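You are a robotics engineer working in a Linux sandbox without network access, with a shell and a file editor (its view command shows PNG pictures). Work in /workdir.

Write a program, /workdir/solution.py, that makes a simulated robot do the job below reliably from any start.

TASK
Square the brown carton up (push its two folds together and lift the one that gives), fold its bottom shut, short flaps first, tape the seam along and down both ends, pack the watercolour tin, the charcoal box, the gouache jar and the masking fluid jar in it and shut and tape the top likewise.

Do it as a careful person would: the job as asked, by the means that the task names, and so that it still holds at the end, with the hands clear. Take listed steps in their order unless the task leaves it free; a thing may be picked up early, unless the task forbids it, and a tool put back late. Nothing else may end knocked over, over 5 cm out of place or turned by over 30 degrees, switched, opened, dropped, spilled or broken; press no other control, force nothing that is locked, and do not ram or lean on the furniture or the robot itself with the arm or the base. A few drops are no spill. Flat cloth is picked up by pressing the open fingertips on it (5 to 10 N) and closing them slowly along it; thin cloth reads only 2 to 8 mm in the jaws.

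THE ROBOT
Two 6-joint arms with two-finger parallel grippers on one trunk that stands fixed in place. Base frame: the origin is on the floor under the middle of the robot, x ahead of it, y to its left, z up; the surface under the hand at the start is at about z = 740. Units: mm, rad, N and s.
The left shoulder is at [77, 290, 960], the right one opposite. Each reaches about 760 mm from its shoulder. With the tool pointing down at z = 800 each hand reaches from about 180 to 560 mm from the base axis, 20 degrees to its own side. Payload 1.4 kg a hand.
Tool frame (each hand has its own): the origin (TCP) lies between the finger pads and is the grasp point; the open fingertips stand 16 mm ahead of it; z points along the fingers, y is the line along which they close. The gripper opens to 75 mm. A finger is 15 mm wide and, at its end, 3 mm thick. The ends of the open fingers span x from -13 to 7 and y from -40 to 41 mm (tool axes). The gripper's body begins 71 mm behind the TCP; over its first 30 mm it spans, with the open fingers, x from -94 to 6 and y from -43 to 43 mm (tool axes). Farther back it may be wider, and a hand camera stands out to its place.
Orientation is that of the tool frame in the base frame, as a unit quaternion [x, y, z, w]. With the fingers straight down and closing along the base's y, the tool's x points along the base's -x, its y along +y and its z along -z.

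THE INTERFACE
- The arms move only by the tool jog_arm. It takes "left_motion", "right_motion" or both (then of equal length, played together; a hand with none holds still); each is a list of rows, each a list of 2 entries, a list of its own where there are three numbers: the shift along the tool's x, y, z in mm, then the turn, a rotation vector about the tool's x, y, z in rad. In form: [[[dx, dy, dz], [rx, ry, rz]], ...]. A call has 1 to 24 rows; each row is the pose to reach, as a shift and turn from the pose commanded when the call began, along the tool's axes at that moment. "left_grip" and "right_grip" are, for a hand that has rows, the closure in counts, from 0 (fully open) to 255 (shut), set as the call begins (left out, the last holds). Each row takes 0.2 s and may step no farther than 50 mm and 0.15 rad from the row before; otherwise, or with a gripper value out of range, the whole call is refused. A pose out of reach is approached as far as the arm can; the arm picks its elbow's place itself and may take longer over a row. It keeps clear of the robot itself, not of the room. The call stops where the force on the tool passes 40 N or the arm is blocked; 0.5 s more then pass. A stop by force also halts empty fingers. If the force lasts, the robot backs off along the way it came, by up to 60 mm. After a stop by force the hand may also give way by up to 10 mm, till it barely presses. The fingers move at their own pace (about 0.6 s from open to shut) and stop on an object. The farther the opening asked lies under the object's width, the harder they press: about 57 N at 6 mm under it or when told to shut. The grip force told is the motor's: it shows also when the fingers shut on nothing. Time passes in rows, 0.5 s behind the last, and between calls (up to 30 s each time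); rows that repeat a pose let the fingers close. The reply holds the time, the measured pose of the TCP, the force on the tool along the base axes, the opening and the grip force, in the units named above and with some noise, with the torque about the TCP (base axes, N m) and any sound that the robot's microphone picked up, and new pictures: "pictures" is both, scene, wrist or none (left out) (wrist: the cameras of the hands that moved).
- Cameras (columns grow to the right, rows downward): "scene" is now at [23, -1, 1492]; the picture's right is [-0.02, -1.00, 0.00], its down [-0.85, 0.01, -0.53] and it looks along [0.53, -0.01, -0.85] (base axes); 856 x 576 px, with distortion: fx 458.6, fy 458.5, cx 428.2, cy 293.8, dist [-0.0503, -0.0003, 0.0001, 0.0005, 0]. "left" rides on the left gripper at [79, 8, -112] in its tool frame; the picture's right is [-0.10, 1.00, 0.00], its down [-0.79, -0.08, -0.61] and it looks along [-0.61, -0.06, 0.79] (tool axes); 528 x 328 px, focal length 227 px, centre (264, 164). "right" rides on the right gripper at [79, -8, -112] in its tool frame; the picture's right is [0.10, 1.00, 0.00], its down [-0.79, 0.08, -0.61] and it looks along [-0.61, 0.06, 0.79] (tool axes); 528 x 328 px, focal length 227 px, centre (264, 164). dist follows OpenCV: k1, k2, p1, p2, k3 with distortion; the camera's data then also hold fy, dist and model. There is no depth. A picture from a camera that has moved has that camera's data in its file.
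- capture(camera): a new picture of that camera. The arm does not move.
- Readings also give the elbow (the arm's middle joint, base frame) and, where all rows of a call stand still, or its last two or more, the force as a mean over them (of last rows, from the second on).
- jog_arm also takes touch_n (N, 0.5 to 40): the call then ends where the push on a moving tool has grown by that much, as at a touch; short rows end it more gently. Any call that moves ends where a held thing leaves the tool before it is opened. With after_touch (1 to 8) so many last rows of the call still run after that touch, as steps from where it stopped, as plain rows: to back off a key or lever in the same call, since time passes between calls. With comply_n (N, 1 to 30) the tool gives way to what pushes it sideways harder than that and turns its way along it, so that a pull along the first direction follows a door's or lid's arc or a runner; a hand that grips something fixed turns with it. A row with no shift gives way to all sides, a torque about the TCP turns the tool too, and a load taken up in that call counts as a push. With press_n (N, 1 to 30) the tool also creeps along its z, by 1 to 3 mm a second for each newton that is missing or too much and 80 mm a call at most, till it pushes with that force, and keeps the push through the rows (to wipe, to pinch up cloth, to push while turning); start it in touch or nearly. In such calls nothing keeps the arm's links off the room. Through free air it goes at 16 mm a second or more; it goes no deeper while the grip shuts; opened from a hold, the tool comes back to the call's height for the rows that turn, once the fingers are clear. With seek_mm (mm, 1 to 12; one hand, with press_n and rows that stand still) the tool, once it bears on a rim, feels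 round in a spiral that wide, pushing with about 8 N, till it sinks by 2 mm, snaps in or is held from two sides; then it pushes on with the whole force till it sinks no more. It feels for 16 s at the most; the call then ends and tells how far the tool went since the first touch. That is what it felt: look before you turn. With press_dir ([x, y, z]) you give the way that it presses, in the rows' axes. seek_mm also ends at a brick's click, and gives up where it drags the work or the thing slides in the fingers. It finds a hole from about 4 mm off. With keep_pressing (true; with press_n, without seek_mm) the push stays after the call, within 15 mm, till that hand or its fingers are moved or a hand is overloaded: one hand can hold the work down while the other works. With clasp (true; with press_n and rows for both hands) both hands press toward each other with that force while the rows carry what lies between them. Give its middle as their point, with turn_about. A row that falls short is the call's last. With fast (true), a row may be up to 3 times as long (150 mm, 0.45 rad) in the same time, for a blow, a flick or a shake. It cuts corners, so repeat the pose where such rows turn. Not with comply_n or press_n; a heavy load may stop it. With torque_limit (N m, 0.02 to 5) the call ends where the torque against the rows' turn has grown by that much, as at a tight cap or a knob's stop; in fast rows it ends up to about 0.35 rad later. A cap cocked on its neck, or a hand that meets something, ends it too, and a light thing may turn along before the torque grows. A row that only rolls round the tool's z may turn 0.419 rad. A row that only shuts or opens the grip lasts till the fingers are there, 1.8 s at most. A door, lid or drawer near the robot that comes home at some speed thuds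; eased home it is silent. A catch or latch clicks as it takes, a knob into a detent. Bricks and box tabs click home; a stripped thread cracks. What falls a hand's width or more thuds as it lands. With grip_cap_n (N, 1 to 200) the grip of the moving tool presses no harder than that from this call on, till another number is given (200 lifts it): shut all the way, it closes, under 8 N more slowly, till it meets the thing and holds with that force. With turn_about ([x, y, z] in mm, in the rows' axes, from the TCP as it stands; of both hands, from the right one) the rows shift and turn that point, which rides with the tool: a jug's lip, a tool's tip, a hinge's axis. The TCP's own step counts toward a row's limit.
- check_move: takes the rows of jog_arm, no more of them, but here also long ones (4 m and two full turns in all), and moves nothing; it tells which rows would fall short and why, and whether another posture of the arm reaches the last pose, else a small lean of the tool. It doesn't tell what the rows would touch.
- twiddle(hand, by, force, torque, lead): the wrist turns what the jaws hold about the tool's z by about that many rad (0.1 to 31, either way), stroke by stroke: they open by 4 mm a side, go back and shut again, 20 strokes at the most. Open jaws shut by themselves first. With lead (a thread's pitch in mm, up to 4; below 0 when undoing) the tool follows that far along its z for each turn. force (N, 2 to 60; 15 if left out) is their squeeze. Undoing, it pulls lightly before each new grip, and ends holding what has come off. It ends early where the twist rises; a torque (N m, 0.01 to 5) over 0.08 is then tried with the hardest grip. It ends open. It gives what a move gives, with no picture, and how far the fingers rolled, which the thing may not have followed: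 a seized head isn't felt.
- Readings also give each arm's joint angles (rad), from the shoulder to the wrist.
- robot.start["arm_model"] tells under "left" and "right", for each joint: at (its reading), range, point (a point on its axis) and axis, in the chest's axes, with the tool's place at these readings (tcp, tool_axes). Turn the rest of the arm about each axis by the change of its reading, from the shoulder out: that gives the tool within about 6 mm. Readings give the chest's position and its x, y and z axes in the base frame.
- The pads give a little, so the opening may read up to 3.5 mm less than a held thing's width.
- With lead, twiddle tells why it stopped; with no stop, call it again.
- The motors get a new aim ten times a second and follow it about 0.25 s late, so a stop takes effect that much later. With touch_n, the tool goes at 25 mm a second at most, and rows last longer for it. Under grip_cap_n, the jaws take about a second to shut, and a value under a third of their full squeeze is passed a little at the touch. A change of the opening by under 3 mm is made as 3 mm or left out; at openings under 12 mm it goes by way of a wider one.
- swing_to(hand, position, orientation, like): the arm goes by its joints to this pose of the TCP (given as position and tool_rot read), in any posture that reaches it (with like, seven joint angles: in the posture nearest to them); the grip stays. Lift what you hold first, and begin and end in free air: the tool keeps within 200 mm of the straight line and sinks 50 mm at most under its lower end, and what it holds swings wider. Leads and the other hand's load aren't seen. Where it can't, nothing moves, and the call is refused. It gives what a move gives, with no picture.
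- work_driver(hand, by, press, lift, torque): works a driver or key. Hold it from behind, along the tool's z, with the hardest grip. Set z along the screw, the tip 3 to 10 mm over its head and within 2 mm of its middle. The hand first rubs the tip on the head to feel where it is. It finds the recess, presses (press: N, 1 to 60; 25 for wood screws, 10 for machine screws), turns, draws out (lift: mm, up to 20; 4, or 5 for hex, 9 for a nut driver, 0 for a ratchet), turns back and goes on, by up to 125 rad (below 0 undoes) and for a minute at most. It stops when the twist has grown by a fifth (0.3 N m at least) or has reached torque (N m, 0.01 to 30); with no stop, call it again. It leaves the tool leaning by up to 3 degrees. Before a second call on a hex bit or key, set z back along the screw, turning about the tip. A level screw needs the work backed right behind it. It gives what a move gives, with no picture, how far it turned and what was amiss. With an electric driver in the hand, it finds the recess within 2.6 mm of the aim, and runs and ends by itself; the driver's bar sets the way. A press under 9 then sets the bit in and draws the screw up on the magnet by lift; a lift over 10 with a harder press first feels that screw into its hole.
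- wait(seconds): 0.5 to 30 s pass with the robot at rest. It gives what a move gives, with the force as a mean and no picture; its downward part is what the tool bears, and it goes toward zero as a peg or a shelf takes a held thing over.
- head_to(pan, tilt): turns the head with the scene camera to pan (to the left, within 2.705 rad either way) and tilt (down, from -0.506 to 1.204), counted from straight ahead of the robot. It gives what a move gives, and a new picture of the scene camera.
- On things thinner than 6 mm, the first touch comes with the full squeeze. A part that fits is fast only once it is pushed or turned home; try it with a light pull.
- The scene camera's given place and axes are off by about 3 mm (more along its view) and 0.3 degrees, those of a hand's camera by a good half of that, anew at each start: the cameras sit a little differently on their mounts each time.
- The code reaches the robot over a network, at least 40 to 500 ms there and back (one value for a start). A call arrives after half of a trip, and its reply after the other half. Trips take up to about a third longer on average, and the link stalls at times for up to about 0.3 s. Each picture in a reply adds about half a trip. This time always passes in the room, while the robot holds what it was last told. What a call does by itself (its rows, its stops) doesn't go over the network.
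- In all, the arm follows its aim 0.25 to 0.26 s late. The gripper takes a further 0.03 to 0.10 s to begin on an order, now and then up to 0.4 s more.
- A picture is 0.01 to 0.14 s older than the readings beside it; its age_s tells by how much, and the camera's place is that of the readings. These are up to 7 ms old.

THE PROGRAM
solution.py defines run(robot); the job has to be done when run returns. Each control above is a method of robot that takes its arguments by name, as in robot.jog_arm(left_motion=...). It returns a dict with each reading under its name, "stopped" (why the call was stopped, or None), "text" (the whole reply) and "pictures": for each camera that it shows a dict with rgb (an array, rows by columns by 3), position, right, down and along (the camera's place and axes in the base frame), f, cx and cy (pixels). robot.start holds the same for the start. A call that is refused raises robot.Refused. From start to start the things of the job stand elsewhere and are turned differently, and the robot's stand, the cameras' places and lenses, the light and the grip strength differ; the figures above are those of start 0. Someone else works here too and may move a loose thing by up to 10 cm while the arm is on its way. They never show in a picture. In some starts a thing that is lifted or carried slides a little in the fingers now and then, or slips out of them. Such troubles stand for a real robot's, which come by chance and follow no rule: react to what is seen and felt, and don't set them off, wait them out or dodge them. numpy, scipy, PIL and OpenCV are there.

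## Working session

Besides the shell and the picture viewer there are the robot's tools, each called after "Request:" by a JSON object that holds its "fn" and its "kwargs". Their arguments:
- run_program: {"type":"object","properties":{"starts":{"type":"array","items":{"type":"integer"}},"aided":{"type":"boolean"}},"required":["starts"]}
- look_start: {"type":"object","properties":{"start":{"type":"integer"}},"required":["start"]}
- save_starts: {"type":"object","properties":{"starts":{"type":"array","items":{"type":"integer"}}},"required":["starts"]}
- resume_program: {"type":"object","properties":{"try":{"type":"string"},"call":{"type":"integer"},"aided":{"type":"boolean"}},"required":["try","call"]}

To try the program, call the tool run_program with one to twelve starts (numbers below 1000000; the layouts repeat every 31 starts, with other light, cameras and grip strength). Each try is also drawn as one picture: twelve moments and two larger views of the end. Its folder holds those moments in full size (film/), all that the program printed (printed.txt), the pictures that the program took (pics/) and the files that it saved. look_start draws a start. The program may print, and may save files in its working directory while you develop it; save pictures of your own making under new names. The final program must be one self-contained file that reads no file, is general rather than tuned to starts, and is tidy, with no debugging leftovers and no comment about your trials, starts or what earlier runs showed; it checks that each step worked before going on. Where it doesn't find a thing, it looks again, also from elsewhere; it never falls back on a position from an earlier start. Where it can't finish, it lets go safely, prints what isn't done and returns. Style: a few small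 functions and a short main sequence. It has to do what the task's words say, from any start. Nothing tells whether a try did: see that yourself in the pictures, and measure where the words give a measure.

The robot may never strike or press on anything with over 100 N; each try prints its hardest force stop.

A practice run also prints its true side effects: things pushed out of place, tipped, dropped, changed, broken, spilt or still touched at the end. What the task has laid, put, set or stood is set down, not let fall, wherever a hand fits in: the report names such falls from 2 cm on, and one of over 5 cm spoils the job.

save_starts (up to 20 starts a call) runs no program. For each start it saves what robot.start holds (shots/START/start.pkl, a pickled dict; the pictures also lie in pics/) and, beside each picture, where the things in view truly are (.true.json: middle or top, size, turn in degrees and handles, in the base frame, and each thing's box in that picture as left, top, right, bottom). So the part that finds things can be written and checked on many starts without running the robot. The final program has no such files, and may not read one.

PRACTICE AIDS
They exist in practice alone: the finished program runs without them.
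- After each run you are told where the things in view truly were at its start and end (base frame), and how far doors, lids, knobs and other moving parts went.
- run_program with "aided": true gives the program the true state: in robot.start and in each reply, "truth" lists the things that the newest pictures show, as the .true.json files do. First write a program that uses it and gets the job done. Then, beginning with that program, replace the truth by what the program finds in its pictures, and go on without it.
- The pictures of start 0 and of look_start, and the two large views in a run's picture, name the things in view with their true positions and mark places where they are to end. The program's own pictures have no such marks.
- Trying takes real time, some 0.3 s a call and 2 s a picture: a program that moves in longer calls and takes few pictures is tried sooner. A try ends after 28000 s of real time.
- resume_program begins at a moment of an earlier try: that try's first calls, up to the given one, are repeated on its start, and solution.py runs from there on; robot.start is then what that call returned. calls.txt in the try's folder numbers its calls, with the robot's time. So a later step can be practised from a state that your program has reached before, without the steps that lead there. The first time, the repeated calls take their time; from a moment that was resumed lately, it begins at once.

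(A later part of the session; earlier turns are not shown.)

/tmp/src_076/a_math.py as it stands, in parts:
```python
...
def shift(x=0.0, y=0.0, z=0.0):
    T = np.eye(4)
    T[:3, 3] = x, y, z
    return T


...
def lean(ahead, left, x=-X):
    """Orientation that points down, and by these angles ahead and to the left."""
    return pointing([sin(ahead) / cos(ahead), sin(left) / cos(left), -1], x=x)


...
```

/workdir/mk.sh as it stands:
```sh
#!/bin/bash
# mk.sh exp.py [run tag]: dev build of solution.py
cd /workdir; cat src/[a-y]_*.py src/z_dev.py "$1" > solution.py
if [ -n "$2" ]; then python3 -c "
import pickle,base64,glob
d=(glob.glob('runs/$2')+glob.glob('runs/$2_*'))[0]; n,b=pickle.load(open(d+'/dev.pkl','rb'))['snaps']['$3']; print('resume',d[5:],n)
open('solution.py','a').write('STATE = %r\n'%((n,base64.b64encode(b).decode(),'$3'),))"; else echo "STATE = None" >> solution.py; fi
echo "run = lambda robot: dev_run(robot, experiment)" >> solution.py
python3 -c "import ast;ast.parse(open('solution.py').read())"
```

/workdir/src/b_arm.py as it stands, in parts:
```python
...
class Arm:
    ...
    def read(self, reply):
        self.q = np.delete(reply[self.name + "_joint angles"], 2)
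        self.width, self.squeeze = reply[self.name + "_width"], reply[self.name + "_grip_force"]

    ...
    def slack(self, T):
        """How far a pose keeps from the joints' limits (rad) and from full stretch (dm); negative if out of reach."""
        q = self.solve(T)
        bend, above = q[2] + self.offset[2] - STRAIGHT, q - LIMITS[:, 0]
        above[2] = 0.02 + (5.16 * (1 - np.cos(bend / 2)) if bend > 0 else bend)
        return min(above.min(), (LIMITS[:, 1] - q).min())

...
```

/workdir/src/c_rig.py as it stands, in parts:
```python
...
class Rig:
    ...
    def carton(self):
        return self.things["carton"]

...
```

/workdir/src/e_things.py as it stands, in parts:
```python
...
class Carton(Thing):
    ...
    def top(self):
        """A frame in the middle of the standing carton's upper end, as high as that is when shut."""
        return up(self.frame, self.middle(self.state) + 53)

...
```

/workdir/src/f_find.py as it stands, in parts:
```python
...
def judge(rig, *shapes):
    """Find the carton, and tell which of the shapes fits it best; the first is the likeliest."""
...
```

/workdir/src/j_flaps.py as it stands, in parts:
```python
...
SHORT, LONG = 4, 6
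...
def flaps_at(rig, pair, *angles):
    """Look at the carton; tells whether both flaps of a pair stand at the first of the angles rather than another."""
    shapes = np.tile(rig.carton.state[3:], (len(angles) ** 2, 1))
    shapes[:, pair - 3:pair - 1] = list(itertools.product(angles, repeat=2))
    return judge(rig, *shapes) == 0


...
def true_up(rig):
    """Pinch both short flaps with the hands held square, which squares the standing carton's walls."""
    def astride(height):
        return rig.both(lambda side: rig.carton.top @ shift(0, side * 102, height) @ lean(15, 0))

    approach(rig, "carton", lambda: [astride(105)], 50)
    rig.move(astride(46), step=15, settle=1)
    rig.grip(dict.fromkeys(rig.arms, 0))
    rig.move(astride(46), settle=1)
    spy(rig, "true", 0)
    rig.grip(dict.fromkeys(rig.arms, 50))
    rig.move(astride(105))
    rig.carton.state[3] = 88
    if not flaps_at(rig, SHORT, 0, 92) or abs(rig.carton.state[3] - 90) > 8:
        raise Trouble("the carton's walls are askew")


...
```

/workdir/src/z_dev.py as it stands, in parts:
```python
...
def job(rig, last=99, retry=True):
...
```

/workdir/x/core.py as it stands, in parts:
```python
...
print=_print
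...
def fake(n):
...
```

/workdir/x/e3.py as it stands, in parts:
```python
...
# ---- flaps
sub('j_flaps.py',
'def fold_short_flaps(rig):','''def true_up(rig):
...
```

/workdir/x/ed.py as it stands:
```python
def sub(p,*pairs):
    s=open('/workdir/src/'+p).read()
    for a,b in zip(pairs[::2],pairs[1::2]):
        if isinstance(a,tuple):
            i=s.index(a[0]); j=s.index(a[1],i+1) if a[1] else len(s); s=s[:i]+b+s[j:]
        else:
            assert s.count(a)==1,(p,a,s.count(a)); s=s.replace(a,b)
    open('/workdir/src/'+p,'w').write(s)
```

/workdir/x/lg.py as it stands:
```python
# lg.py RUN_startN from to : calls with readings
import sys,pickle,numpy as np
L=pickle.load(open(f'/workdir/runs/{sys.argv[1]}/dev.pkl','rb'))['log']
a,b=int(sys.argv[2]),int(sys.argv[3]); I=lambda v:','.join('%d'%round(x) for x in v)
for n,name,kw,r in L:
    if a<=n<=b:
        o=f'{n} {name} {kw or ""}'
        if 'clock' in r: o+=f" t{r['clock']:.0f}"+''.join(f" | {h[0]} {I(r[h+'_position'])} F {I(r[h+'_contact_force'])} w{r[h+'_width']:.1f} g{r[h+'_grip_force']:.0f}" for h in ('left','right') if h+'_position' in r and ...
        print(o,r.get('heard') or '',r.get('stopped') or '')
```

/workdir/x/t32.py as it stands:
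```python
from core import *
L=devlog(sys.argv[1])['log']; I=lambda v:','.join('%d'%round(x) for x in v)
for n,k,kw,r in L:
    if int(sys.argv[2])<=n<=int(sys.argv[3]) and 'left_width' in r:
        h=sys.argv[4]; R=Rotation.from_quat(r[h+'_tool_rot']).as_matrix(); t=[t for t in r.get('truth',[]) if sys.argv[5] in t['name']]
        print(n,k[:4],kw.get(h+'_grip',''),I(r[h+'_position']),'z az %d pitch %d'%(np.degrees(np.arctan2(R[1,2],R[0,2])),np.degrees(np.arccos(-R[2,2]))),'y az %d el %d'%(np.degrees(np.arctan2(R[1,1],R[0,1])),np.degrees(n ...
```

View /workdir/runs/078_start35/film.png

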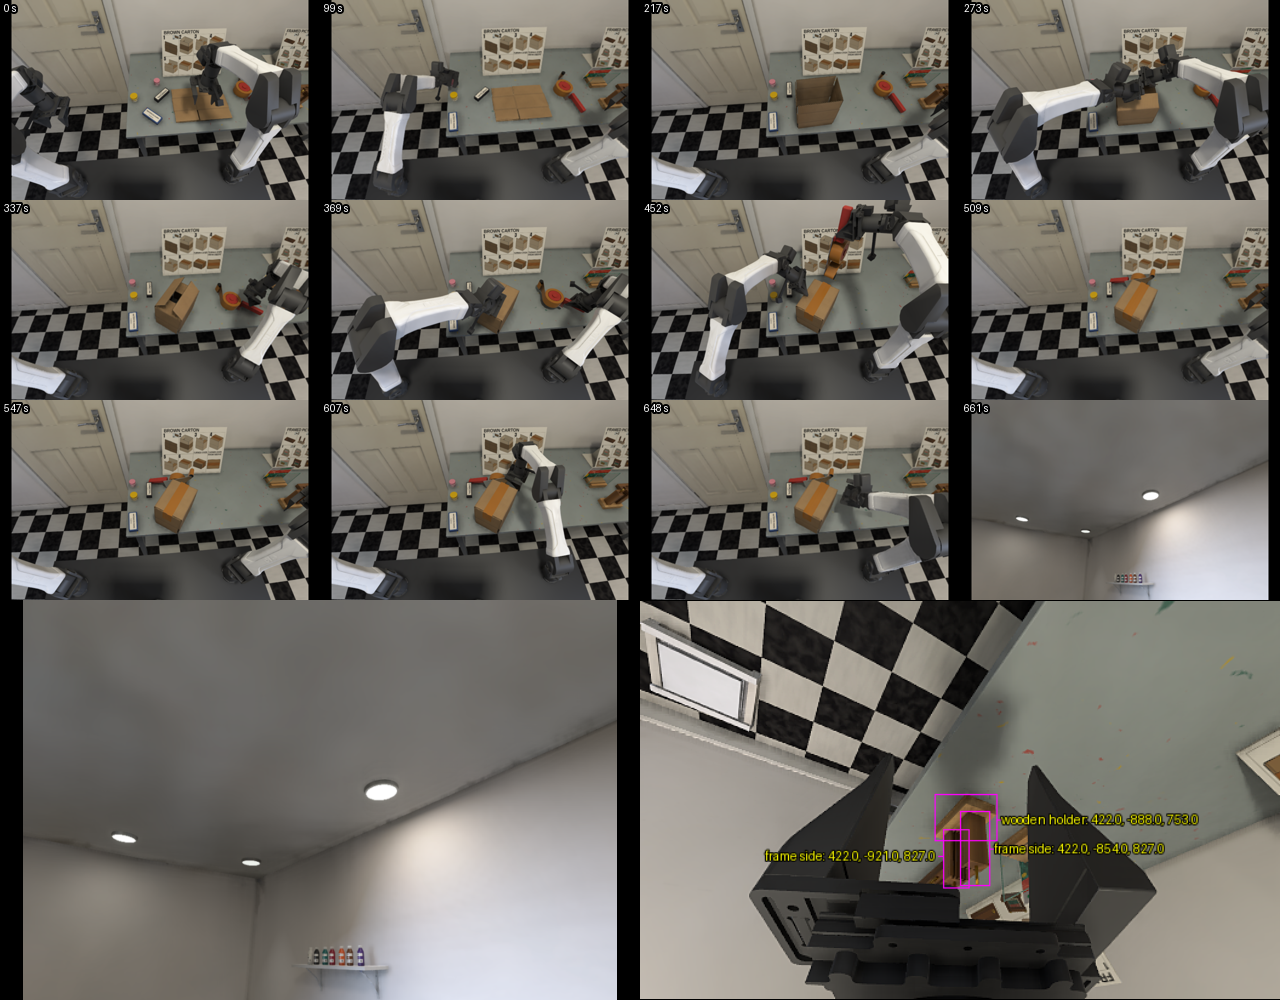

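```bash
cd /workdir/x; cat t29.py; python3 t29.py '07[5678]_start*' 2>&1 | cut -c1-230 | tail -60
```

```text
# worker moves, slides and slips in aided runs
from core import *
I=lambda v:','.join('%d'%round(x) for x in v)
for d in sorted(sum((glob.glob('/workdir/runs/'+p) for p in sys.argv[1:]),[])):
    try: L=pickle.load(open(d+'/dev.pkl','rb'))['log']
    except Exception: continue
    last={}; prev=None; held={}
    for n,k,kw,r in L:
        if 'left_width' not in r: continue
        T={t['name']:t for t in r.get('truth',[]) if any(w in t['name'] for w in ('tin','jar','charcoal','gun'))}
        for h in ('left','right'):
            H=shift(*r[h+'_position']); H[:3,:3]=Rotation.from_quat(r[h+'_tool_rot']).as_matrix()
            if kw.get(h+'_grip')==255 and 18<r[h+'_width']<56 and T:
                nm=min(T,key=lambda k:np.linalg.norm(np.array(T[k]['centre'])-H[:3,3])); held[h]=[nm,at(inv(H),T[nm]['centre']),H[:3,3],r['clock'],0,H[:3,3]]
            elif h in held:
                nm,rel,p0,t0,path,pl=held[h]; held[h][4]+=np.linalg.norm(H[:3,3]-pl); held[h][5]=H[:3,3]
                if h+'_grip' in kw: del held[h]
                elif 'left the tool' in (r.get('stopped') or '') and h in r['stopped']:
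                    print(os.path.basename(d),n,'SLIP',nm[:8],'dt %.1f'%(r['clock']-t0),'moved',I(H[:3,3]-p0),'path %d'%held[h][4],'->',T.get(nm,{}).get('centre'),T.get(nm,{}).get('tilt')); del held[h]
                elif nm in T:
                    e=at(inv(H),T[nm]['centre'])-rel
                    if np.linalg.norm(e)>(16 if 'gun' in nm else 9): print(os.path.basename(d),n,'slide',nm[:8],I(e),'path %d'%held[h][4]); held[h][1]=rel+e
        for nm,t in T.items():
            c=np.array(t['centre'])
            if nm in last and np.linalg.norm(c-last[nm][0])>20 and not any(v[0]==nm for v in held.values()) and not r.get('stopped') and abs(c[2]-last[nm][0][2])<3 and c[2]<772 and n-last[nm][1]<6:
                h=min(('left','right'),key=lambda h:np.linalg.norm(r[h+'_position']-last[nm][0]))
                print(os.path.basename(d),n,'WORKER',nm[:8],I(c-last[nm][0]),'hand was %d now %d away'%tuple(np.linalg.norm(x[h+'_position']-last[nm][0]) for x in (prev,r)),'t%d'%r['clock'])
            last[nm]=c,n
        prev=r
078_start36 706 slide red tape -15,5,8 path 2127
078_start36 711 slide red tape 15,-2,-6 path 2330
078_start38 100 WORKER masking  40,113,-1 hand was 133 now 209 away t155
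078_start40 249 slide red tape -12,4,-10 path 1047
078_start40 265 slide red tape 27,-7,5 path 2308
078_start40 272 slide red tape -15,2,6 path 2551
078_start40 453 slide charcoal -4,-9,3 path 370
078_start40 495 slide gouache  -8,12,3 path 146
078_start40 496 slide gouache  9,12,2 path 251
078_start40 538 slide masking  -5,14,4 path 198
078_start40 539 slide masking  10,3,2 path 341
078_start40 557 WORKER watercol 30,157,0 hand was 162 now 212 away t928
078_start40 557 WORKER charcoal -11,104,0 hand was 136 now 170 away t928
078_start40 687 slide red tape -13,3,-11 path 952
078_start40 702 slide red tape 29,-6,7 path 2041
078_start40 705 slide red tape -10,1,13 path 2151
078_start40 736 SLIP red tape dt 6.7 moved 22,6,48 path 63 -> [465.0, -477.0, 769.0] 0
078_start44 99 slide gouache  9,-2,-1 path 303
078_start44 271 slide red tape -3,16,-1 path 183
078_start44 274 slide red tape -15,-5,7 path 261
078_start44 275 slide red tape 20,-2,-7 path 611
078_start44 310 slide red tape -20,1,8 path 2546
078_start44 312 slide red tape 14,6,-6 path 2603
078_start44 315 slide red tape 7,-17,0 path 2746
078_start44 443 slide watercol 3,-12,-1 path 211
078_start44 444 slide watercol -4,-13,-4 path 337
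078_start44 457 WORKER charcoal 30,-44,0 hand was 508 now 69 away t714
078_start44 461 WORKER charcoal 14,-19,0 hand was 83 now 79 away t719
078_start44 490 slide charcoal 7,11,-4 path 310
078_start44 532 slide gouache  -14,2,1 path 375
078_start44 573 slide masking  10,8,-5 path 278
078_start44 591 WORKER watercol 19,88,0 hand was 185 now 191 away t911
078_start44 591 WORKER charcoal -19,28,0 hand was 154 now 159 away t911
078_start44 699 slide red tape -3,17,1 path 192
078_start44 701 slide red tape -15,-5,6 path 251
078_start44 702 slide red tape 19,-3,-9 path 603
078_start44 738 slide red tape -19,4,9 path 2429
078_start44 741 slide red tape 20,2,-13 path 2553
078_start44 743 slide red tape 0,-14,7 path 2633
078_start46 254 slide red tape 2,0,21 path 45
078_start46 534 SLIP gouache  dt 1.9 moved 1,0,41 path 41 -> [288.0, 47.0, 761.0] 0
078_start46 618 WORKER watercol 26,88,1 hand was 175 now 184 away t1107
078_start46 618 WORKER charcoal -16,34,1 hand was 146 now 155 away t1107
078_start47 300 slide red tape 15,-7,0 path 208
078_start47 342 slide red tape -14,8,4 path 2532
078_start47 488 SLIP watercol dt 4.3 moved -10,-38,154 path 160 -> [410.0, -23.0, 751.0] 0
078_start47 659 WORKER watercol -11,87,0 hand was 168 now 194 away t1102
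078_start47 659 WORKER charcoal -55,29,0 hand was 139 now 165 away t1102
078_start47 767 slide red tape 14,-9,0 path 207
078_start47 809 slide red tape -14,8,3 path 2239
078_start47 839 SLIP red tape dt 6.7 moved 141,-9,56 path 180 -> [574.0, -576.0, 769.0] 0
078_start47 856 slide red tape 17,4,30 path 36
078_start49 43 slide charcoal -5,7,6 path 232
078_start49 63 slide watercol 7,5,-3 path 142
078_start49 78 WORKER watercol 42,39,0 hand was 672 now 75 away t162
078_start49 82 WORKER watercol 26,25,0 hand was 654 now 654 away t169
078_start52 67 WORKER watercol -28,70,0 hand was 168 now 69 away t145
078_start52 272 SLIP red tape dt 44.8 moved 110,209,190 path 402 -> [522.0, -234.0, 769.0] 0
078_start52 697 WORKER watercol 30,168,1 hand was 169 now 229 away t1419
078_start52 697 WORKER charcoal -10,118,0 hand was 143 now 188 away t1419
```

```bash
cd /workdir/x; python3 t32.py 078_start35 300 312 right 'red tape gun' 2>&1 | cut -c1-250 | tail -20
```

```text
300 jog_  202,29,1001 z az 40 pitch 81 y az 145 el -61 w21 q2 2.63 F -4,2,-2 ('245,-6,980', 54.0, 89) 
301 jog_  204,28,1043 z az 40 pitch 82 y az 144 el -60 w21 q2 2.53 F -2,2,-6 ('246,-7,1019', 54.0, 89) 
302 jog_  185,43,1038 z az 41 pitch 81 y az 147 el -60 w21 q2 2.49 F 0,-2,-4 ('231,6,1015', 54.0, 88) 
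303 jog_  525,-210,1182 z az 52 pitch 74 y az 143 el -5 w21 q2 1.30 F -2,2,-6 ('535,-223,1123', -81.0, 89) 
305 jog_  525,-209,1182 z az 52 pitch 74 y az 143 el -4 w21 q2 1.30 F -3,1,-6 ('534,-223,1123', -85.0, 89) 
306 jog_  557,-238,987 z az 51 pitch 57 y az 146 el -8 w0 q2 1.58 F 0,0,2 ('629,-150,791', -27.0, 90) stopped in row 13 (right hand): the held thing left the tool
307 jog_  557,-238,988 z az 51 pitch 57 y az 146 el -8 w0 q2 1.58 F 0,1,0 ('632,-144,789', -27.0, 90) 
308 jog_  557,-238,988 z az 51 pitch 57 y az 146 el -8 w0 q2 1.58 F 1,0,0 ('632,-144,789', -27.0, 90) 
309 swin  557,-238,988 z az 51 pitch 57 y az 146 el -8 w0 q2 1.58 F 0,0,0 ('632,-144,789', -27.0, 90) 
310 jog_  531,-273,1039 z az 51 pitch 57 y az 146 el -8 w0 q2 1.46 F 0,1,0 ('632,-144,789', -27.0, 90) 
311 swin  530,-273,1039 z az 51 pitch 57 y az 146 el -8 w0 q2 1.46 F 0,1,-1 ('632,-144,789', -27.0, 90) 
312 jog_  281,-567,1004 z az -30 pitch 18 y az 46 el 4 w0 q2 1.54 F 1,-2,2 [] 
```

```bash
cd /workdir/x; python3 t29.py '06[4-9]_start*' '07*_start*' 2>&1 | grep SLIP | cut -c1-200; python3 lg.py 078_start35 304 307 r | cut -c1-260; grep -n "^306" -A3 ../runs/078_start35/calls.txt | cut -c1-400
```

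```text
064_start22 46 SLIP watercol dt 3.8 moved 108,34,96 path 160 -> [460.0, -41.0, 751.0] 0
074_start8 81 SLIP watercol dt 4.6 moved 164,55,128 path 239 -> [530.0, -30.0, 751.0] 0
076_start8 408 SLIP watercol dt 4.7 moved -169,-90,52 path 209 -> [596.0, 38.0, 765.0] 90
077_start20 542 SLIP masking  dt 4.9 moved -65,-43,199 path 217 -> [369.0, -24.0, 761.0] 0
077_start24 254 SLIP red tape dt 21.8 moved 108,149,236 path 311 -> [794.0, -326.0, 786.0] 133
077_start25 620 SLIP red tape dt 22.8 moved 59,32,93 path 130 -> [473.0, -493.0, 769.0] 0
078_start24 256 SLIP red tape dt 1.9 moved 4,-3,47 path 47 -> [511.0, -522.0, 769.0] 0
078_start24 276 SLIP red tape dt 3.0 moved 3,0,50 path 52 -> [505.0, -520.0, 769.0] 0
078_start24 500 SLIP watercol dt 1.8 moved 0,0,42 path 42 -> [426.0, -9.0, 751.0] 0
078_start35 306 SLIP red tape dt 105.4 moved 137,328,219 path 2048 -> [629.0, -150.0, 791.0] 90
078_start40 736 SLIP red tape dt 6.7 moved 22,6,48 path 63 -> [465.0, -477.0, 769.0] 0
078_start46 534 SLIP gouache  dt 1.9 moved 1,0,41 path 41 -> [288.0, 47.0, 761.0] 0
078_start47 488 SLIP watercol dt 4.3 moved -10,-38,154 path 160 -> [410.0, -23.0, 751.0] 0
078_start47 839 SLIP red tape dt 6.7 moved 141,-9,56 path 180 -> [574.0, -576.0, 769.0] 0
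078_start52 272 SLIP red tape dt 44.8 moved 110,209,190 path 402 -> [522.0, -234.0, 769.0] 0
304 capture {'camera': 'scene'}  
305 jog_arm  t454 | r 525,-209,1182 F -3,1,-6 w21.8 g57  
306 jog_arm  t458 | r 557,-238,987 F 0,0,2 w0.0 g39  stopped in row 13 (right hand): the held thing left the tool; the commanded pose is now the measured one
307 jog_arm  t459 | r 557,-238,988 F 0,1,0 w0.0 g39  
306:306 457.7 s jog_arm
307-307 459.1 s jog_arm
308-308 461.1 s jog_arm
309-309 461.9 s swing_to
```

```bash
cd /workdir/x; cat > t40.py <<'EOF'
from core import *
rig=fake(7)
c=rig.carton
for turns in (1,3):
  for x,y,yaw in ((410,-125,0),(410,-145,-8),(430,-125,8),(410,-40,0),(430,-20,-8),(395,-80,0)):
    c.state=np.array([x,y,yaw,81,0,0,0,0,turns],float)
    o=''
    for pitch in (15,25,35,45):
        o+=' | p%d '%pitch+' '.join('%.2f'%a.slack(c.top@shift(0,a.side*102,h)@lean(pitch,0)) for h in (46,95) for a in rig.arms)
    print(turns,x,y,yaw,o)
EOF
python3 t40.py; grep -E "SNAP|STEP|judge|carton|true" ../runs/078_start38/log.txt | tail -40 | cut -c1-200
```

```text
1 410 -125 0  | p15 0.11 0.51 -0.26 0.31 | p25 0.40 0.73 0.15 0.54 | p35 0.65 0.96 0.44 0.77 | p45 0.89 0.84 0.70 1.00
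1 410 -145 -8  | p15 -0.11 0.52 -0.31 0.32 | p25 0.26 0.73 -0.04 0.53 | p35 0.60 0.94 0.33 0.75 | p45 0.94 0.80 0.68 0.97
1 430 -125 8  | p15 0.02 0.47 -0.31 0.27 | p25 0.31 0.72 0.00 0.53 | p35 0.53 0.98 0.31 0.78 | p45 0.75 0.95 0.55 1.04
1 410 -40 0  | p15 0.35 0.46 0.13 0.25 | p25 0.58 0.68 0.38 0.49 | p35 0.81 0.91 0.62 0.72 | p45 1.04 0.98 0.86 0.95
1 430 -20 -8  | p15 0.33 0.40 0.09 0.20 | p25 0.61 0.62 0.41 0.42 | p35 0.88 0.83 0.69 0.63 | p45 1.16 1.03 0.96 0.86
1 395 -80 0  | p15 0.30 0.50 0.06 0.30 | p25 0.53 0.72 0.32 0.52 | p35 0.75 0.94 0.55 0.74 | p45 0.98 0.86 0.78 0.97
3 410 -125 0  | p15 0.43 0.77 0.21 0.58 | p25 0.67 1.00 0.48 0.81 | p35 0.90 0.84 0.72 0.98 | p45 0.96 0.65 0.96 0.78
3 410 -145 -8  | p15 0.21 0.78 -0.03 0.59 | p25 0.55 0.97 0.35 0.80 | p35 0.89 0.78 0.69 0.92 | p45 1.04 0.60 1.02 0.74
3 430 -125 8  | p15 0.36 0.73 0.15 0.54 | p25 0.59 0.99 0.40 0.80 | p35 0.79 0.96 0.61 1.05 | p45 0.88 0.76 0.82 0.89
3 410 -40 0  | p15 0.61 0.71 0.43 0.53 | p25 0.84 0.94 0.66 0.75 | p35 1.07 0.98 0.89 0.98 | p45 1.02 0.80 1.04 0.93
3 430 -20 -8  | p15 0.60 0.66 0.41 0.48 | p25 0.87 0.87 0.69 0.69 | p35 1.14 1.09 0.96 0.90 | p45 1.03 0.92 1.15 1.03
3 395 -80 0  | p15 0.57 0.76 0.38 0.57 | p25 0.78 0.99 0.60 0.79 | p35 1.00 0.85 0.82 0.99 | p45 0.98 0.67 0.98 0.80
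  true #127 lw:81 [409.0, -111.0, 906.0] -84.0 tilt 90
SNAP 3 127 t=200
STEP 3 fold_short_flaps
   judge 0.91 412,-122,6,81,0,0,0,0,1
   judge 0.76 412,-121,6,82,0,-25,0,0,1
   judge 0.77 412,-121,6,82,0,92,0,0,1
   judge 0.78 412,-122,6,81,-25,0,0,0,1
   judge 0.63 412,-122,6,81,-25,-25,0,0,1
   judge 0.64 412,-122,6,81,-25,92,0,0,1
   judge 0.91 412,-121,6,82,92,0,0,0,1
   judge 0.76 412,-121,6,82,92,-25,0,0,1
   judge 0.79 412,-121,6,82,92,92,0,0,1
   judge 0.93 412,-122,6,81,0,0,0,0,1
   judge 0.77 412,-121,6,82,0,-25,0,0,1
   judge 0.77 412,-121,6,82,0,92,0,0,1
   judge 0.78 412,-122,6,81,-25,0,0,0,1
   judge 0.63 412,-122,6,81,-25,-25,0,0,1
   judge 0.64 412,-122,6,81,-25,92,0,0,1
   judge 0.92 412,-121,6,82,92,0,0,0,1
   judge 0.78 412,-121,6,82,92,-25,0,0,1
   judge 0.81 412,-121,6,82,92,92,0,0,1
   judge 0.93 412,-122,6,81,0,0,0,0,1
   judge 0.78 412,-121,6,82,0,-25,0,0,1
   judge 0.79 412,-121,6,82,0,92,0,0,1
   judge 0.78 412,-122,6,81,-25,0,0,0,1
   judge 0.63 412,-122,6,81,-25,-25,0,0,1
   judge 0.64 412,-122,6,81,-25,92,0,0,1
   judge 0.93 412,-121,6,82,92,0,0,0,1
   judge 0.78 412,-121,6,82,92,-25,0,0,1
   judge 0.81 412,-121,6,82,92,92,0,0,1
   judge 0.93 412,-122,6,81,0,0,0,0,1
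   judge 0.77 412,-121,6,82,0,-25,0,0,1
   judge 0.79 412,-121,6,82,0,92,0,0,1
   judge 0.78 412,-122,6,81,-25,0,0,0,1
   judge 0.63 412,-122,6,81,-25,-25,0,0,1
   judge 0.64 412,-122,6,81,-25,92,0,0,1
   judge 0.92 412,-121,6,82,92,0,0,0,1
   judge 0.78 412,-121,6,82,92,-25,0,0,1
   judge 0.81 412,-121,6,82,92,92,0,0,1
ERR Trouble("the left hand can't reach [ 401.  -20. 1019.]") ['experiment:2128', 'job:2123', 'attempt:1928', 'fold_short_flaps:1588', 'true_up:1565', 'approach:899', 'travel:453']
```

```bash
cd /workdir/x; cat > e10.py <<'EOF'
from ed import sub
sub('j_flaps.py', 'shift(0, side * 102, height) @ lean(15, 0))', 'shift(0, side * 102, height) @ lean(35, 0))',
 '''    rig.carton.state[3] = 88
    if not flaps_at(rig, SHORT, 0, 92) or abs(rig.carton.state[3] - 90) > 8:
''','''    judge(rig, (86, *rig.carton.state[4:]))
    if abs(rig.carton.state[3] - 90) > 8:
''')
EOF
python3 e10.py; cat > r1.py <<'EOF'
def experiment(rig):
    job(rig, 4)
EOF
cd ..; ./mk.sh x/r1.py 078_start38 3
```

```text
resume 078_start38 127
```

Request:
{"fn": "resume_program", "kwargs": {"try": "078_start38", "call": 127, "aided": true}}

```text
start 38: the program ran to its end; ended at 299 s after 76 calls; force stops 0; side effects: none; picture: runs/082_start38/film.png
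truly, at the start (base frame, mm): watercolour tin middle [401.0, -51.0, 751.0], turned -63.0 degrees; brown carton inside top [344.0, -230.0, 813.0], turned -98.0 degrees; charcoal box middle [334.0, 54.0, 753.0], turned 101.0 degrees; gouache jar middle [620.0, 69.0, 761.0], turned -119.0 degrees; masking fluid jar middle [539.0, 11.0, 761.0], turned 151.0 degrees; brown carton back wall middle [367.0, -375.0, 751.0], turned to 178.0 degrees (shut 90.0, open 0.0); brown carton back bottom flap middle [282.0, -363.0, 751.0], turned to 0.0 degrees (shut 90.0, open 0.0); brown carton back top flap middle [453.0, -388.0, 751.0], turned to 0.0 degrees (shut 90.0, open 0.0); brown carton left wall middle [392.0, -207.0, 748.0], turned to 2.0 degrees (shut 90.0, open 0.0); brown carton front bottom flap middle [302.0, -224.0, 742.0], turned to 0.0 degrees (shut 90.0, open 0.0); brown carton front top flap middle [473.0, -249.0, 742.0], turned to 0.0 degrees (shut 90.0, open 0.0); brown carton left bottom flap middle [311.0, -195.0, 748.0], turned to 0.0 degrees (shut 90.0, open 0.0); brown carton left top flap middle [474.0, -219.0, 748.0], turned to 0.0 degrees (shut 90.0, open 0.0); red tape gun middle [460.0, -658.0, 769.0], turned 21.0 degrees
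truly, at the end (base frame, mm): brown carton middle [347.0, -121.0, 861.0], turned -88.0 degrees; red tape gun middle [460.0, -658.0, 769.0], turned 21.0 degrees; frame side middle [372.0, -854.0, 827.0], turned -90.0 degrees; frame side middle [372.0, -921.0, 827.0], turned 90.0 degrees; wooden holder middle [372.0, -888.0, 753.0], turned -90.0 degrees
truly, parts that move: brown carton back wall turns from 90 (shut) to 0 (open) degrees: 178 at the start, 45 to 178 on the way, 92.8 at the end; brown carton back bottom flap turns from 90 (shut) to 0 (open) degrees: 0 at the start, 0 to 90.3 on the way, 48.4 at the end; brown carton back top flap turns from 90 (shut) to 0 (open) degrees: 0 at the start, -0.2 to 1.4 on the way, 1.4 at the end; brown carton left wall turns from 90 (shut) to 0 (open) degrees: 2 at the start, 2 to 135 on the way, 87.2 at the end; brown carton front bottom flap turns from 90 (shut) to 0 (open) degrees: 0 at the start, 0 to 90.3 on the way, 50.5 at the end; brown carton front top flap turns from 90 (shut) to 0 (open) degrees: 0 at the start, -1.4 to 7.6 on the way, 1.8 at the end; brown carton left bottom flap turns from 90 (shut) to 0 (open) degrees: 0 at the start, 0 to 164.9 on the way, 90.2 at the end; brown carton left top flap turns from 90 (shut) to 0 (open) degrees: 0 at the start, 0 to 3.6 on the way, 1.1 at the end
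DONE cpu 6
```

```bash
cd /workdir; grep -vE "judge" runs/082_start38/log.txt | cut -c1-200 | head -24; grep judge runs/082_start38/log.txt | sed -n '10,11p'
```

```text
SNAP 3 127 t=0
STEP 3 fold_short_flaps
  true 0 #138 lw:88 [410.0, -120.0, 906.0] -84.0 tilt 90
  true 0 #138 | l p 403,-18,961 off -1,0,1 deg 0,0,0 F -2,3,0 w 2 | r p 425,-222,967 off 4,-1,7 deg 0,-1,0 F 0,-1,10 w 2
  shorts 0 #159 l_f:164 lw:87 r_f:161 [419.0, -119.0, 906.0] -84.0 tilt 90
  shorts 0 #159 | l p 409,-36,869 off -2,3,-2 deg 1,1,0 F -2,0,0 w 0 | r p 427,-205,868 off -3,-3,-3 deg 0,1,0 F 0,2,3 w 0
  shorts 1 #164 l_f:93 lw:87 r_f:93 [418.0, -119.0, 906.0] -84.0 tilt 90
  shorts 1 #164 | l p 413,-44,1007 off 0,-1,-1 deg 0,0,0 F 0,0,-1 w 0 | r p 432,-201,1005 off 2,-2,-4 deg -1,0,0 F -2,1,-2 w 0
  carton [ 421.2 -122.7    6.3   86.7   92.    92.     0.     0.     1. ]
  true #167 l_f:93 lw:87 r_f:93 [418.0, -119.0, 906.0] -84.0 tilt 90
SNAP 4 167 t=256
STEP 4 fold_long_flaps
  longs (0, -2, -1, np.float64(421.0), np.float64(-123.0), np.float64(7.0)) F 1.0/3 1.0/2 #177 b_f:3 l_f:90 lw:87 r_f:87 [411.0, -119.0, 906.0] -84.0 tilt 90
  longs (8, 7, 8, np.float64(421.0), np.float64(-123.0), np.float64(7.0)) F 4.0/1 4.0/2 #178 b_f:12 f_f:8 l_f:90 lw:87 r_f:87 [413.0, -118.0, 906.0] -85.0 tilt 90
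  longs (18, 15, 22, np.float64(421.0), np.float64(-123.0), np.float64(7.0)) F 5.5/3 5.5/5 #179 b_f:22 f_f:12 l_f:90 lw:87 r_f:87 [417.0, -118.0, 906.0] -86.0 tilt 90
  longs (30, 24, 38, np.float64(421.0), np.float64(-123.0), np.float64(7.0)) F 6.5/6 6.5/9 #180 b_f:35 f_f:18 l_f:90 lw:87 r_f:88 [421.0, -119.0, 906.0] -88.0 tilt 90
  longs (38, 34, 42, np.float64(423.0), np.float64(-123.0), np.float64(3.0)) F 7.2/8 5.5/5 #182 b_f:38 f_f:28 l_f:90 lw:87 r_f:88 [422.0, -118.0, 906.0] -88.0 tilt 90
  longs (48, 48, 44, np.float64(424.0), np.float64(-123.0), np.float64(2.0)) F 7.9/5 5.1/6 #184 b_f:40 f_f:45 l_f:90 lw:87 r_f:88 [422.0, -118.0, 906.0] -88.0 tilt 90
  longs (59, 73, 52, np.float64(424.0), np.float64(-123.0), np.float64(2.0)) F 7.9/19 5.6/8 #186 b_f:43 f_f:74 ftf:3 l_f:90 lw:87 r_f:88 [416.0, -119.0, 906.0] -88.0 tilt 90
  longs (67, 77, 61, np.float64(424.0), np.float64(-123.0), np.float64(2.0)) F 5.5/11 6.6/8 #188 b_f:53 f_f:78 ftf:3 l_f:90 lw:87 r_f:88 [416.0, -119.0, 906.0] -88.0 tilt 90
  longs (76, 84, 71, np.float64(424.0), np.float64(-124.0), np.float64(2.0)) F 4.1/10 7.4/8 #190 b_f:63 f_f:85 ftf:3 l_f:90 lw:87 r_f:89 [416.0, -119.0, 906.0] -88.0 tilt 90
  longs (86, 89, 81, np.float64(424.0), np.float64(-124.0), np.float64(2.0)) F 3.2/9 8.1/6 #192 b_f:75 f_f:90 ftf:3 l_f:90 lw:87 r_f:89 [416.0, -119.0, 906.0] -88.0 tilt 90
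  longs (93, 89, 94, np.float64(424.0), np.float64(-124.0), np.float64(2.0)) F 3.0/5 8.6/5 #194 b_f:90 f_f:89 l_f:90 lw:87 r_f:90 [418.0, -119.0, 906.0] -88.0 tilt 90
  longs (93, 91, 94, np.float64(424.0), np.float64(-123.0), np.float64(2.0)) F 8.0/3 8.0/4 #196 b_f:90 f_f:90 l_f:90 lw:87 r_f:90 [419.0, -119.0, 906.0] -88.0 tilt 90
   judge 0.98 413,-123,6,87,0,0,0,0,1
   judge 1.00 421,-123,6,87,92,92,0,0,1
```

```bash
cd /workdir; grep -vE "judge" runs/078_start2/log.txt | awk '/STEP 5 |STEP 18 /{p=1} /STEP 6 |STEP 19 /{p=0} p' | cut -c1-170 | head -120
```

```text
STEP 5 tape_seam
  carry 0 #204 | l p 403,-9,886 off -1,-5,2 deg -1,-1,-2 F 0,6,0 w 12 | r p 440,-243,886 off 8,-3,3 deg -1,-1,-2 F 1,-7,2 w 12
  carry 0 #205 | l p 378,-17,888 off 1,-6,3 deg -1,-1,-1 F -1,4,-1 w 12 | r p 457,-239,885 off 6,-3,2 deg -1,-1,-1 F 0,-5,2 w 12
  carry 0 #206 | l p 355,-29,889 off 2,-6,3 deg -1,-1,-2 F -4,7,0 w 12 | r p 475,-233,886 off 5,-4,2 deg -1,0,-2 F 1,-5,1 w 12
  carry 0 #207 | l p 334,-43,889 off 3,-4,3 deg -1,-1,-1 F -4,7,2 w 12 | r p 490,-220,885 off 3,-4,2 deg 0,0,-1 F 3,-5,2 w 12
  carry 0 #208 | l p 318,-61,890 off 5,-3,3 deg -1,-1,0 F -6,8,1 w 12 | r p 505,-204,885 off 5,-3,1 deg -1,-1,-1 F 4,-3,1 w 11
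  carry 0 #209 | l p 317,-60,889 off 4,-3,7 deg -1,-1,0 F -7,6,4 w 12 | r p 505,-203,885 off 5,-2,6 deg 0,-1,0 F 7,-5,3 w 11
   last look #219 tape gun 0.74 1 0.00
   put look #230 tape gun 0.81 2 0.00
   last look #238 tape gun 0.80 0 0.00
  gun 0 #242 b_f:49 f_f:50 l_f:90 lw:87 r_f:90 [410.0, -127.0, 906.0] -34.0 tilt 90
  gun 0 #242 | l p 223,576,1011 off -2,2,5 deg 1,0,0 F 1,1,-1 w 75 | r p 390,-565,801 off 0,0,-2 deg 0,0,0 F 0,1,-6 w 22
  roll #264 -114,-48,10 -> -1,-117,-49 
  roll #265 -114,-48,10 -> -1,-112,-49 
  roll #266 -114,-16,10 -> -1,-113,-20 
  roll #267 -114,-12,10 -> -1,-113,-16 
  roll #268 -114,-8,10 -> -2,-113,-13 
  roll #269 -114,-4,10 -> -2,-113,-6 
  roll #274 -114,-48,10 -> -2,-115,-52 
  roll #275 -114,-48,10 -> -3,-109,-52 
  roll #276 -114,-16,10 -> -3,-109,-23 
  roll #277 -114,-12,10 -> -4,-109,-20 
  roll #278 -114,-8,10 -> -4,-110,-19 
  roll #279 -114,-4,10 -> -4,-109,-17 
  roll #280 -114,0,10 -> -4,-110,-10 
Trouble: no tape comes off the roll.
   put look #298 tape gun 0.87 10 0.00
   last look #308 tape gun 0.77 1 0.01
  gun 0 #312 b_f:53 f_f:53 l_f:90 lw:87 r_f:90 [406.0, -125.0, 906.0] -35.0 tilt 90
  gun 0 #312 | l p 224,575,1010 off -1,1,4 deg 0,0,0 F 0,-1,-1 w 50 | r p 403,-560,801 off 1,0,-2 deg 0,0,0 F 0,1,-6 w 22
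  roll #332 -114,-48,10 -> -1,-116,-51 
  roll #333 -114,-48,10 -> -1,-112,-51 
  roll #334 -114,-16,10 -> -2,-113,-22 rip
  roll #335 -114,-12,10 -> -2,-112,-18 rip
  roll #336 -114,-8,10 -> -2,-113,-15 
  roll #337 -114,-4,10 -> -2,-113,-12 
  roll #340 -93,12,5 -> -2,-93,13 
  roll #341 -93,12,5 -> -2,-95,13 
  roll #342 -15,12,-10 -> -2,-14,12 rip, rip
  roll #348 50,12,-30 -> -1,51,12 rip, rip, rip, rip
  roll #349 82,12,-50 -> -2,80,10 rip, rip
  roll #350 98,12,-56 -> -2,95,10 rip
  roll #355 116,-13,-56 -> 0,117,-10 rip
  roll #356 116,-13,-56 -> -1,114,-9 
  roll #357 116,-50,-56 -> -6,110,-49 
  roll #358 116,-11,-56 -> -4,110,-11 
  roll #359 135,-11,-56 -> -3,132,-17 
  parted 0 #361 b_f:90 f_f:90 l_f:90 lw:87 r_f:90 [409.0, -130.0, 906.0] -33.0 tilt 90
  parted 0 #361 | l p 426,-67,926 off 0,-4,1 deg -2,1,0 F 0,0,14 w 0 | r p 525,-206,1173 off 2,-3,-11 deg 0,1,-1 F -2,-1,-6 w 22
  heard ['rip', 'rip', 'rip', 'rip', 'rip', 'rip', 'rip', 'rip', 'rip', 'rip', 'rip', 'rip', 'rip', 'snap']
   put look #375 tape gun 0.84 5 0.02
  tape 0.59 0.59 0.59 0.58 0.57 0.58 0.58 0.58 0.58 0.59 0.47 0.01 0.33 0.26
Trouble: the tape has a gap.
   last look #401 tape gun 0.79 0 0.01
  gun 0 #405 b_f:90 f_f:90 l_f:90 lw:87 r_f:90 [409.0, -126.0, 906.0] -32.0 tilt 90
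  gun 0 #405 | l p 222,573,1004 off -2,0,-1 deg 0,0,0 F 1,1,0 w 12 | r p 409,-559,801 off 2,-1,-2 deg 0,0,0 F 1,1,-5 w 22
  roll #425 -114,-48,10 -> -1,-115,-50 
  roll #426 -114,-48,10 -> -2,-112,-51 
  roll #427 -114,-16,10 -> -2,-113,-22 rip
  roll #428 -114,-12,10 -> -2,-112,-20 
  roll #429 -114,-8,10 -> -2,-113,-12 rip
  roll #430 -114,-4,10 -> -2,-112,-11 
  roll #433 -93,12,5 -> -1,-92,13 rip
  roll #434 -93,12,5 -> -1,-94,12 
  roll #435 -15,12,-10 -> -1,-16,11 rip, rip
  roll #441 50,12,-30 -> -1,53,11 rip, rip, rip
  roll #442 82,12,-50 -> 0,80,10 rip, rip
  roll #443 98,12,-56 -> -1,95,9 rip
  roll #448 116,-14,-56 -> 0,116,-11 
  roll #449 116,-14,-56 -> -2,113,-10 rip
  roll #450 116,-51,-56 -> -7,108,-52 rip
  roll #451 116,-12,-56 -> -4,109,-11 
  roll #452 135,-12,-56 -> -2,133,-17 
  parted 0 #454 b_f:90 f_f:90 l_f:90 lw:87 r_f:90 [420.0, -132.0, 906.0] -30.0 tilt 90
  parted 0 #454 | l p 431,-69,925 off -1,-4,0 deg -1,1,0 F 1,1,14 w 0 | r p 536,-201,1174 off 2,-1,-9 deg 0,2,-1 F -3,2,-7 w 22
  heard ['rip', 'rip', 'rip', 'rip', 'rip', 'rip', 'rip', 'rip', 'rip', 'rip', 'rip', 'rip', 'rip', 'snap']
   put look #468 tape gun 0.86 11 0.01
  tape 0.59 0.59 0.58 0.59 0.58 0.56 0.58 0.58 0.58 0.58 0.43 0.41 0.38 0.29
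  carton [ 424.8 -130.8   60.5   86.5   92.    92.    90.    90.     1. ]
  true #484 b_f:90 f_f:90 l_f:90 lw:87 r_f:90 [420.0, -128.0, 906.0] -29.0 tilt 90
SNAP 6 484 t=894
STEP 18 tape_seam
  carry 0 #828 | l p 385,-11,819 off 1,-2,2 deg -1,-1,-1 F 2,6,-2 w 12 | r p 430,-243,817 off 4,-1,1 deg -1,-1,-1 F 1,-6,1 w 12
  carry 0 #829 | l p 367,-19,821 off 3,-3,4 deg -1,-1,0 F -2,6,-2 w 12 | r p 451,-239,817 off 4,-1,1 deg 0,0,0 F 1,-6,1 w 12
  carry 0 #830 | l p 352,-27,822 off 7,-1,4 deg -1,-2,1 F -2,7,0 w 12 | r p 470,-230,817 off 2,-2,1 deg -1,0,-1 F 1,-6,3 w 12
  carry 0 #831 | l p 338,-39,823 off 9,0,4 deg 0,-2,1 F -4,6,0 w 12 | r p 488,-220,817 off 3,-4,1 deg 0,0,-1 F 3,-4,2 w 12
  carry 0 #832 | l p 324,-53,823 off 9,3,3 deg 0,-2,1 F -6,8,2 w 12 | r p 503,-205,817 off 3,-4,1 deg -1,0,-1 F 4,-4,1 w 12
  carry 0 #833 | l p 324,-53,823 off 9,3,8 deg 0,-2,2 F -6,7,5 w 12 | r p 504,-205,816 off 3,-3,6 deg 0,-1,0 F 4,-6,4 w 12
   last look #844 tape gun 0.80 2 0.01
  gun 0 #848 b_f:89 btf:49 f_f:90 ftf:49 l_f:89 ltf:89 lw:87 r_f:89 rtf:89 [415.0, -119.0, 749.0] -91.0 tilt 90
  gun 0 #848 | l p 286,-34,881 off 3,-1,3 deg 0,0,0 F 0,0,-1 w 12 | r p 418,-549,799 off 1,0,-4 deg 0,0,0 F 0,0,-6 w 22
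  roll #867 -114,-48,10 -> -1,-119,-50 
  roll #868 -114,-48,10 -> -1,-114,-51 rip
  roll #869 -114,-16,10 -> -1,-115,-21 rip
  roll #870 -114,-12,10 -> -1,-115,-18 rip
  roll #871 -114,-8,10 -> 0,-116,-13 
  roll #872 -114,-4,10 -> 0,-115,-10 
  roll #875 -95,12,5 -> -3,-96,10 
  roll #876 -95,12,5 -> -1,-99,8 
  roll #877 -15,12,-10 -> -2,-15,10 rip, rip, rip
  roll #883 50,12,-30 -> -3,52,9 rip, rip, rip
  roll #884 80,12,-50 -> -2,77,8 rip, rip
  roll #885 96,12,-56 -> -4,89,8 rip
  roll #890 114,-15,-56 -> -1,112,-14 rip
  roll #891 114,-15,-56 -> -2,110,-12 
  roll #892 114,-52,-56 -> -4,109,-54 rip, snap, rip
  roll #893 114,-13,-56 -> 0,111,-14 snap, rip
  roll #894 133,-13,-56 -> -1,130,-17 
  parted 0 #896 b_f:89 btf:90 f_f:90 ftf:90 l_f:89 ltf:90 lw:87 r_f:89 rtf:90 [415.0, -119.0, 749.0] -91.0 tilt 90
  parted 0 #896 | l p 433,-61,856 off -1,0,-1 deg -1,2,0 F 0,0,14 w 0 | r p 524,-207,1103 off 0,-3,-12 deg 0,2,-1 F -3,1,-4 w 22
  heard ['rip', 'rip', 'rip', 'rip', 'rip', 'rip', 'rip', 'rip', 'rip', 'rip', 'rip', 'rip', 'rip', 'rip', 'rip', 'snap', 'rip', 'snap', 'rip', 'snap']
   put look #909 tape gun 0.94 7 0.00
  tape 0.60 0.58 0.58 0.56 0.57 0.57 0.57 0.57 0.57 0.58 0.64 0.61 0.44 0.36
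  carton [ 416.5 -125.6   52.8   92.5   92.    92.    90.    90.     3. ]
  true #920 b_f:89 btf:90 f_f:90 ftf:90 l_f:89 ltf:90 lw:87 r_f:89 rtf:90 [415.0, -119.0, 749.0] -91.0 tilt 90
SNAP 19 920 t=1632
```

```bash
cd /workdir; grep -vE "judge" runs/078_start11/log.txt | awk '/STEP 19 /{p=1} p' | cut -c1-190 | head -20;  grep -vE "judge|roll|carry" runs/078_start11/log.txt | awk '/STEP 18 /{p=1} /STEP 19/{p=0} p' | cut -c1-190 | head -20; grep -vE "judge" runs/078_start11/log.txt | awk '/STEP 13 /{p=1} /STEP 14 /{p=0} p' | cut -c1-190 | head -30; cd x; python3 - <<'EOF'
from t22 import *
import inspect
print(open('t22.py').read())
EOF
```

```text
STEP 19 return_gun
Trouble: no hand can move the tape gun.
  carton [ 417.9 -102.3   53.9   92.    92.    92.    90.    90.     3. ]
  true #853 b_f:89 btf:90 f_f:90 ftf:90 l_f:89 ltf:90 lw:87 r_f:89 rtf:90 [412.0, -104.0, 748.0] -91.0 tilt 90
SNAP 100 853 t=1403
DONE
STEP 18 tape_seam
   last look #774 tape gun 0.00 0 0.00
  gun 0 #778 b_f:89 btf:48 f_f:90 ftf:50 l_f:89 ltf:90 lw:87 r_f:89 rtf:89 [412.0, -104.0, 748.0] -91.0 tilt 90
  gun 0 #778 | l p 290,-14,883 off 4,-4,5 deg -1,-1,0 F 0,-1,0 w 12 | r p 511,-570,791 off -3,3,-12 deg 1,2,0 F 0,-1,-5 w 22
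  parted 0 #822 b_f:89 btf:90 f_f:90 ftf:90 l_f:89 ltf:90 lw:87 r_f:89 rtf:90 [412.0, -104.0, 748.0] -91.0 tilt 90
  parted 0 #822 | l p 429,-39,856 off -3,-2,-1 deg -1,2,0 F 2,-2,13 w 0 | r p 531,-182,1105 off 5,-4,-10 deg 0,2,-1 F -2,1,-5 w 22
  heard ['rip', 'rip', 'rip', 'rip', 'rip', 'rip', 'rip', 'rip', 'rip', 'rip', 'rip', 'rip', 'rip', 'rip', 'rip', 'snap']
   put look #833 tape gun 0.68 3 0.01
  tape 0.64 0.63 0.63 0.63 0.63 0.60 0.60 0.60 0.60 0.63 0.61 0.54 0.34 0.29
  carton [ 417.9 -102.3   53.9   92.    92.    92.    90.    90.     3. ]
  true #843 b_f:89 btf:90 f_f:90 ftf:90 l_f:89 ltf:90 lw:87 r_f:89 rtf:90 [412.0, -104.0, 748.0] -91.0 tilt 90
SNAP 19 843 t=1387
STEP 13 pack gouache jar
   last look #601 gouache jar 0.67 2 0.00
   put look #612 gouache jar 0.68 3 0.00
   last look #620 gouache jar 0.82 2 0.00
  mouth 0 #628 | l p 218,564,1013 off -6,0,10 deg 1,2,0 F 1,2,0 w 75 | r p 442,-191,887 off -1,-1,-1 deg 0,1,0 F 0,-1,-2 w 44
  slot 0 #630 b_f:89 f_f:90 l_f:89 ltf:-57 lw:87 r_f:89 rtf:-55 [445.0, -186.0, 748.0] -164.0 tilt 90
  slot 0 #630 | l p 217,564,1013 off -6,0,10 deg 1,2,0 F 2,2,0 w 75 | r p 446,-205,809 off -2,2,-3 deg 0,0,0 F -1,1,-1 w 44
   packed (np.float64(0.85), array([24.5, -2.5, 30. ]))
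  carton [ 441.  -184.1  -72.9   93.1  -57.   -57.     0.     0.     3. ]
  true #634 b_f:89 f_f:90 l_f:89 ltf:-57 lw:87 r_f:89 rtf:-55 [445.0, -186.0, 748.0] -164.0 tilt 90
SNAP 14 634 t=1054
# colour counts inside the carton from right-wrist pictures at over_flap; and stance recognition on 076_start8
import core
from core import *
def restore(run,tag):
    D=devlog(run); rig,_=Unpick(D['snaps'][tag][1]); new=the_things()
    for k,t in rig.things.items(): new[k].state,new[k].level=t.state,t.level
    rig.things=new; rig.table_colours=[]
    for a in rig.arms: a.table_colours=[]
    return rig,D
def view(rig,c,f,last):
    for a in rig.arms: a.read(last)
    arm={'left':rig.left,'right':rig.right}.get(c); pic=loadpic(f)
    return mkview(rig,pic,arm.pose@arm.camera if arm else camera_of(pic)@rig.head,arm)
def warm(rig,run,P):
    r0,_=restore(run,'1')
    for n,c,f,last,r in P[:14]:
        if n>2: view(r0,c,f,last)
    rig.table_colours=r0.table_colours
    for a,b in zip(rig.arms,r0.arms): a.table_colours=b.table_colours
if __name__=='__main__':
  for run in ('076_start3','076_start19','076_start22'):
    rig,D=restore(run,'12'); P,log=pictures(rundir(run)); warm(rig,run,P)
    for k in range(11,15):
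        a,b=D['snaps'][str(k)][0],D['snaps'][str(k+1)][0]
        n,c,f,last,r=[p for p in P if a<p[0]<=b and p[1]=='right'][-1]
        v=view(rig,c,f,last); px=v.project(at(rig.carton.frame,patch(range(-62,63,2),range(-92,93,2),30)))
        print(run,k,{h:int(((v.sample(v.colours[h],px)>0.7)&v.visible(px)).sum()) for h in ('blue','black','yellow','pink')},v.visible(px).mean().round(2))
  run='076_start8'; rig,D=restore(run,'11'); P,log=pictures(rundir(run)); warm(rig,run,P); core.spy=lambda r,t,v:print(t,v)
  V={n:view(rig,c,f,last) for n,c,f,last,r in P if n in (415,416,424,427,418)}; print(list(V))
  it=rig.things[ITEMS[0]]; it.state[:2]=509,18
  best_stance(rig,ITEMS[0],[V[415]],300); best_stance(rig,ITEMS[0],[V[415],V[424],V[427]],120)
```

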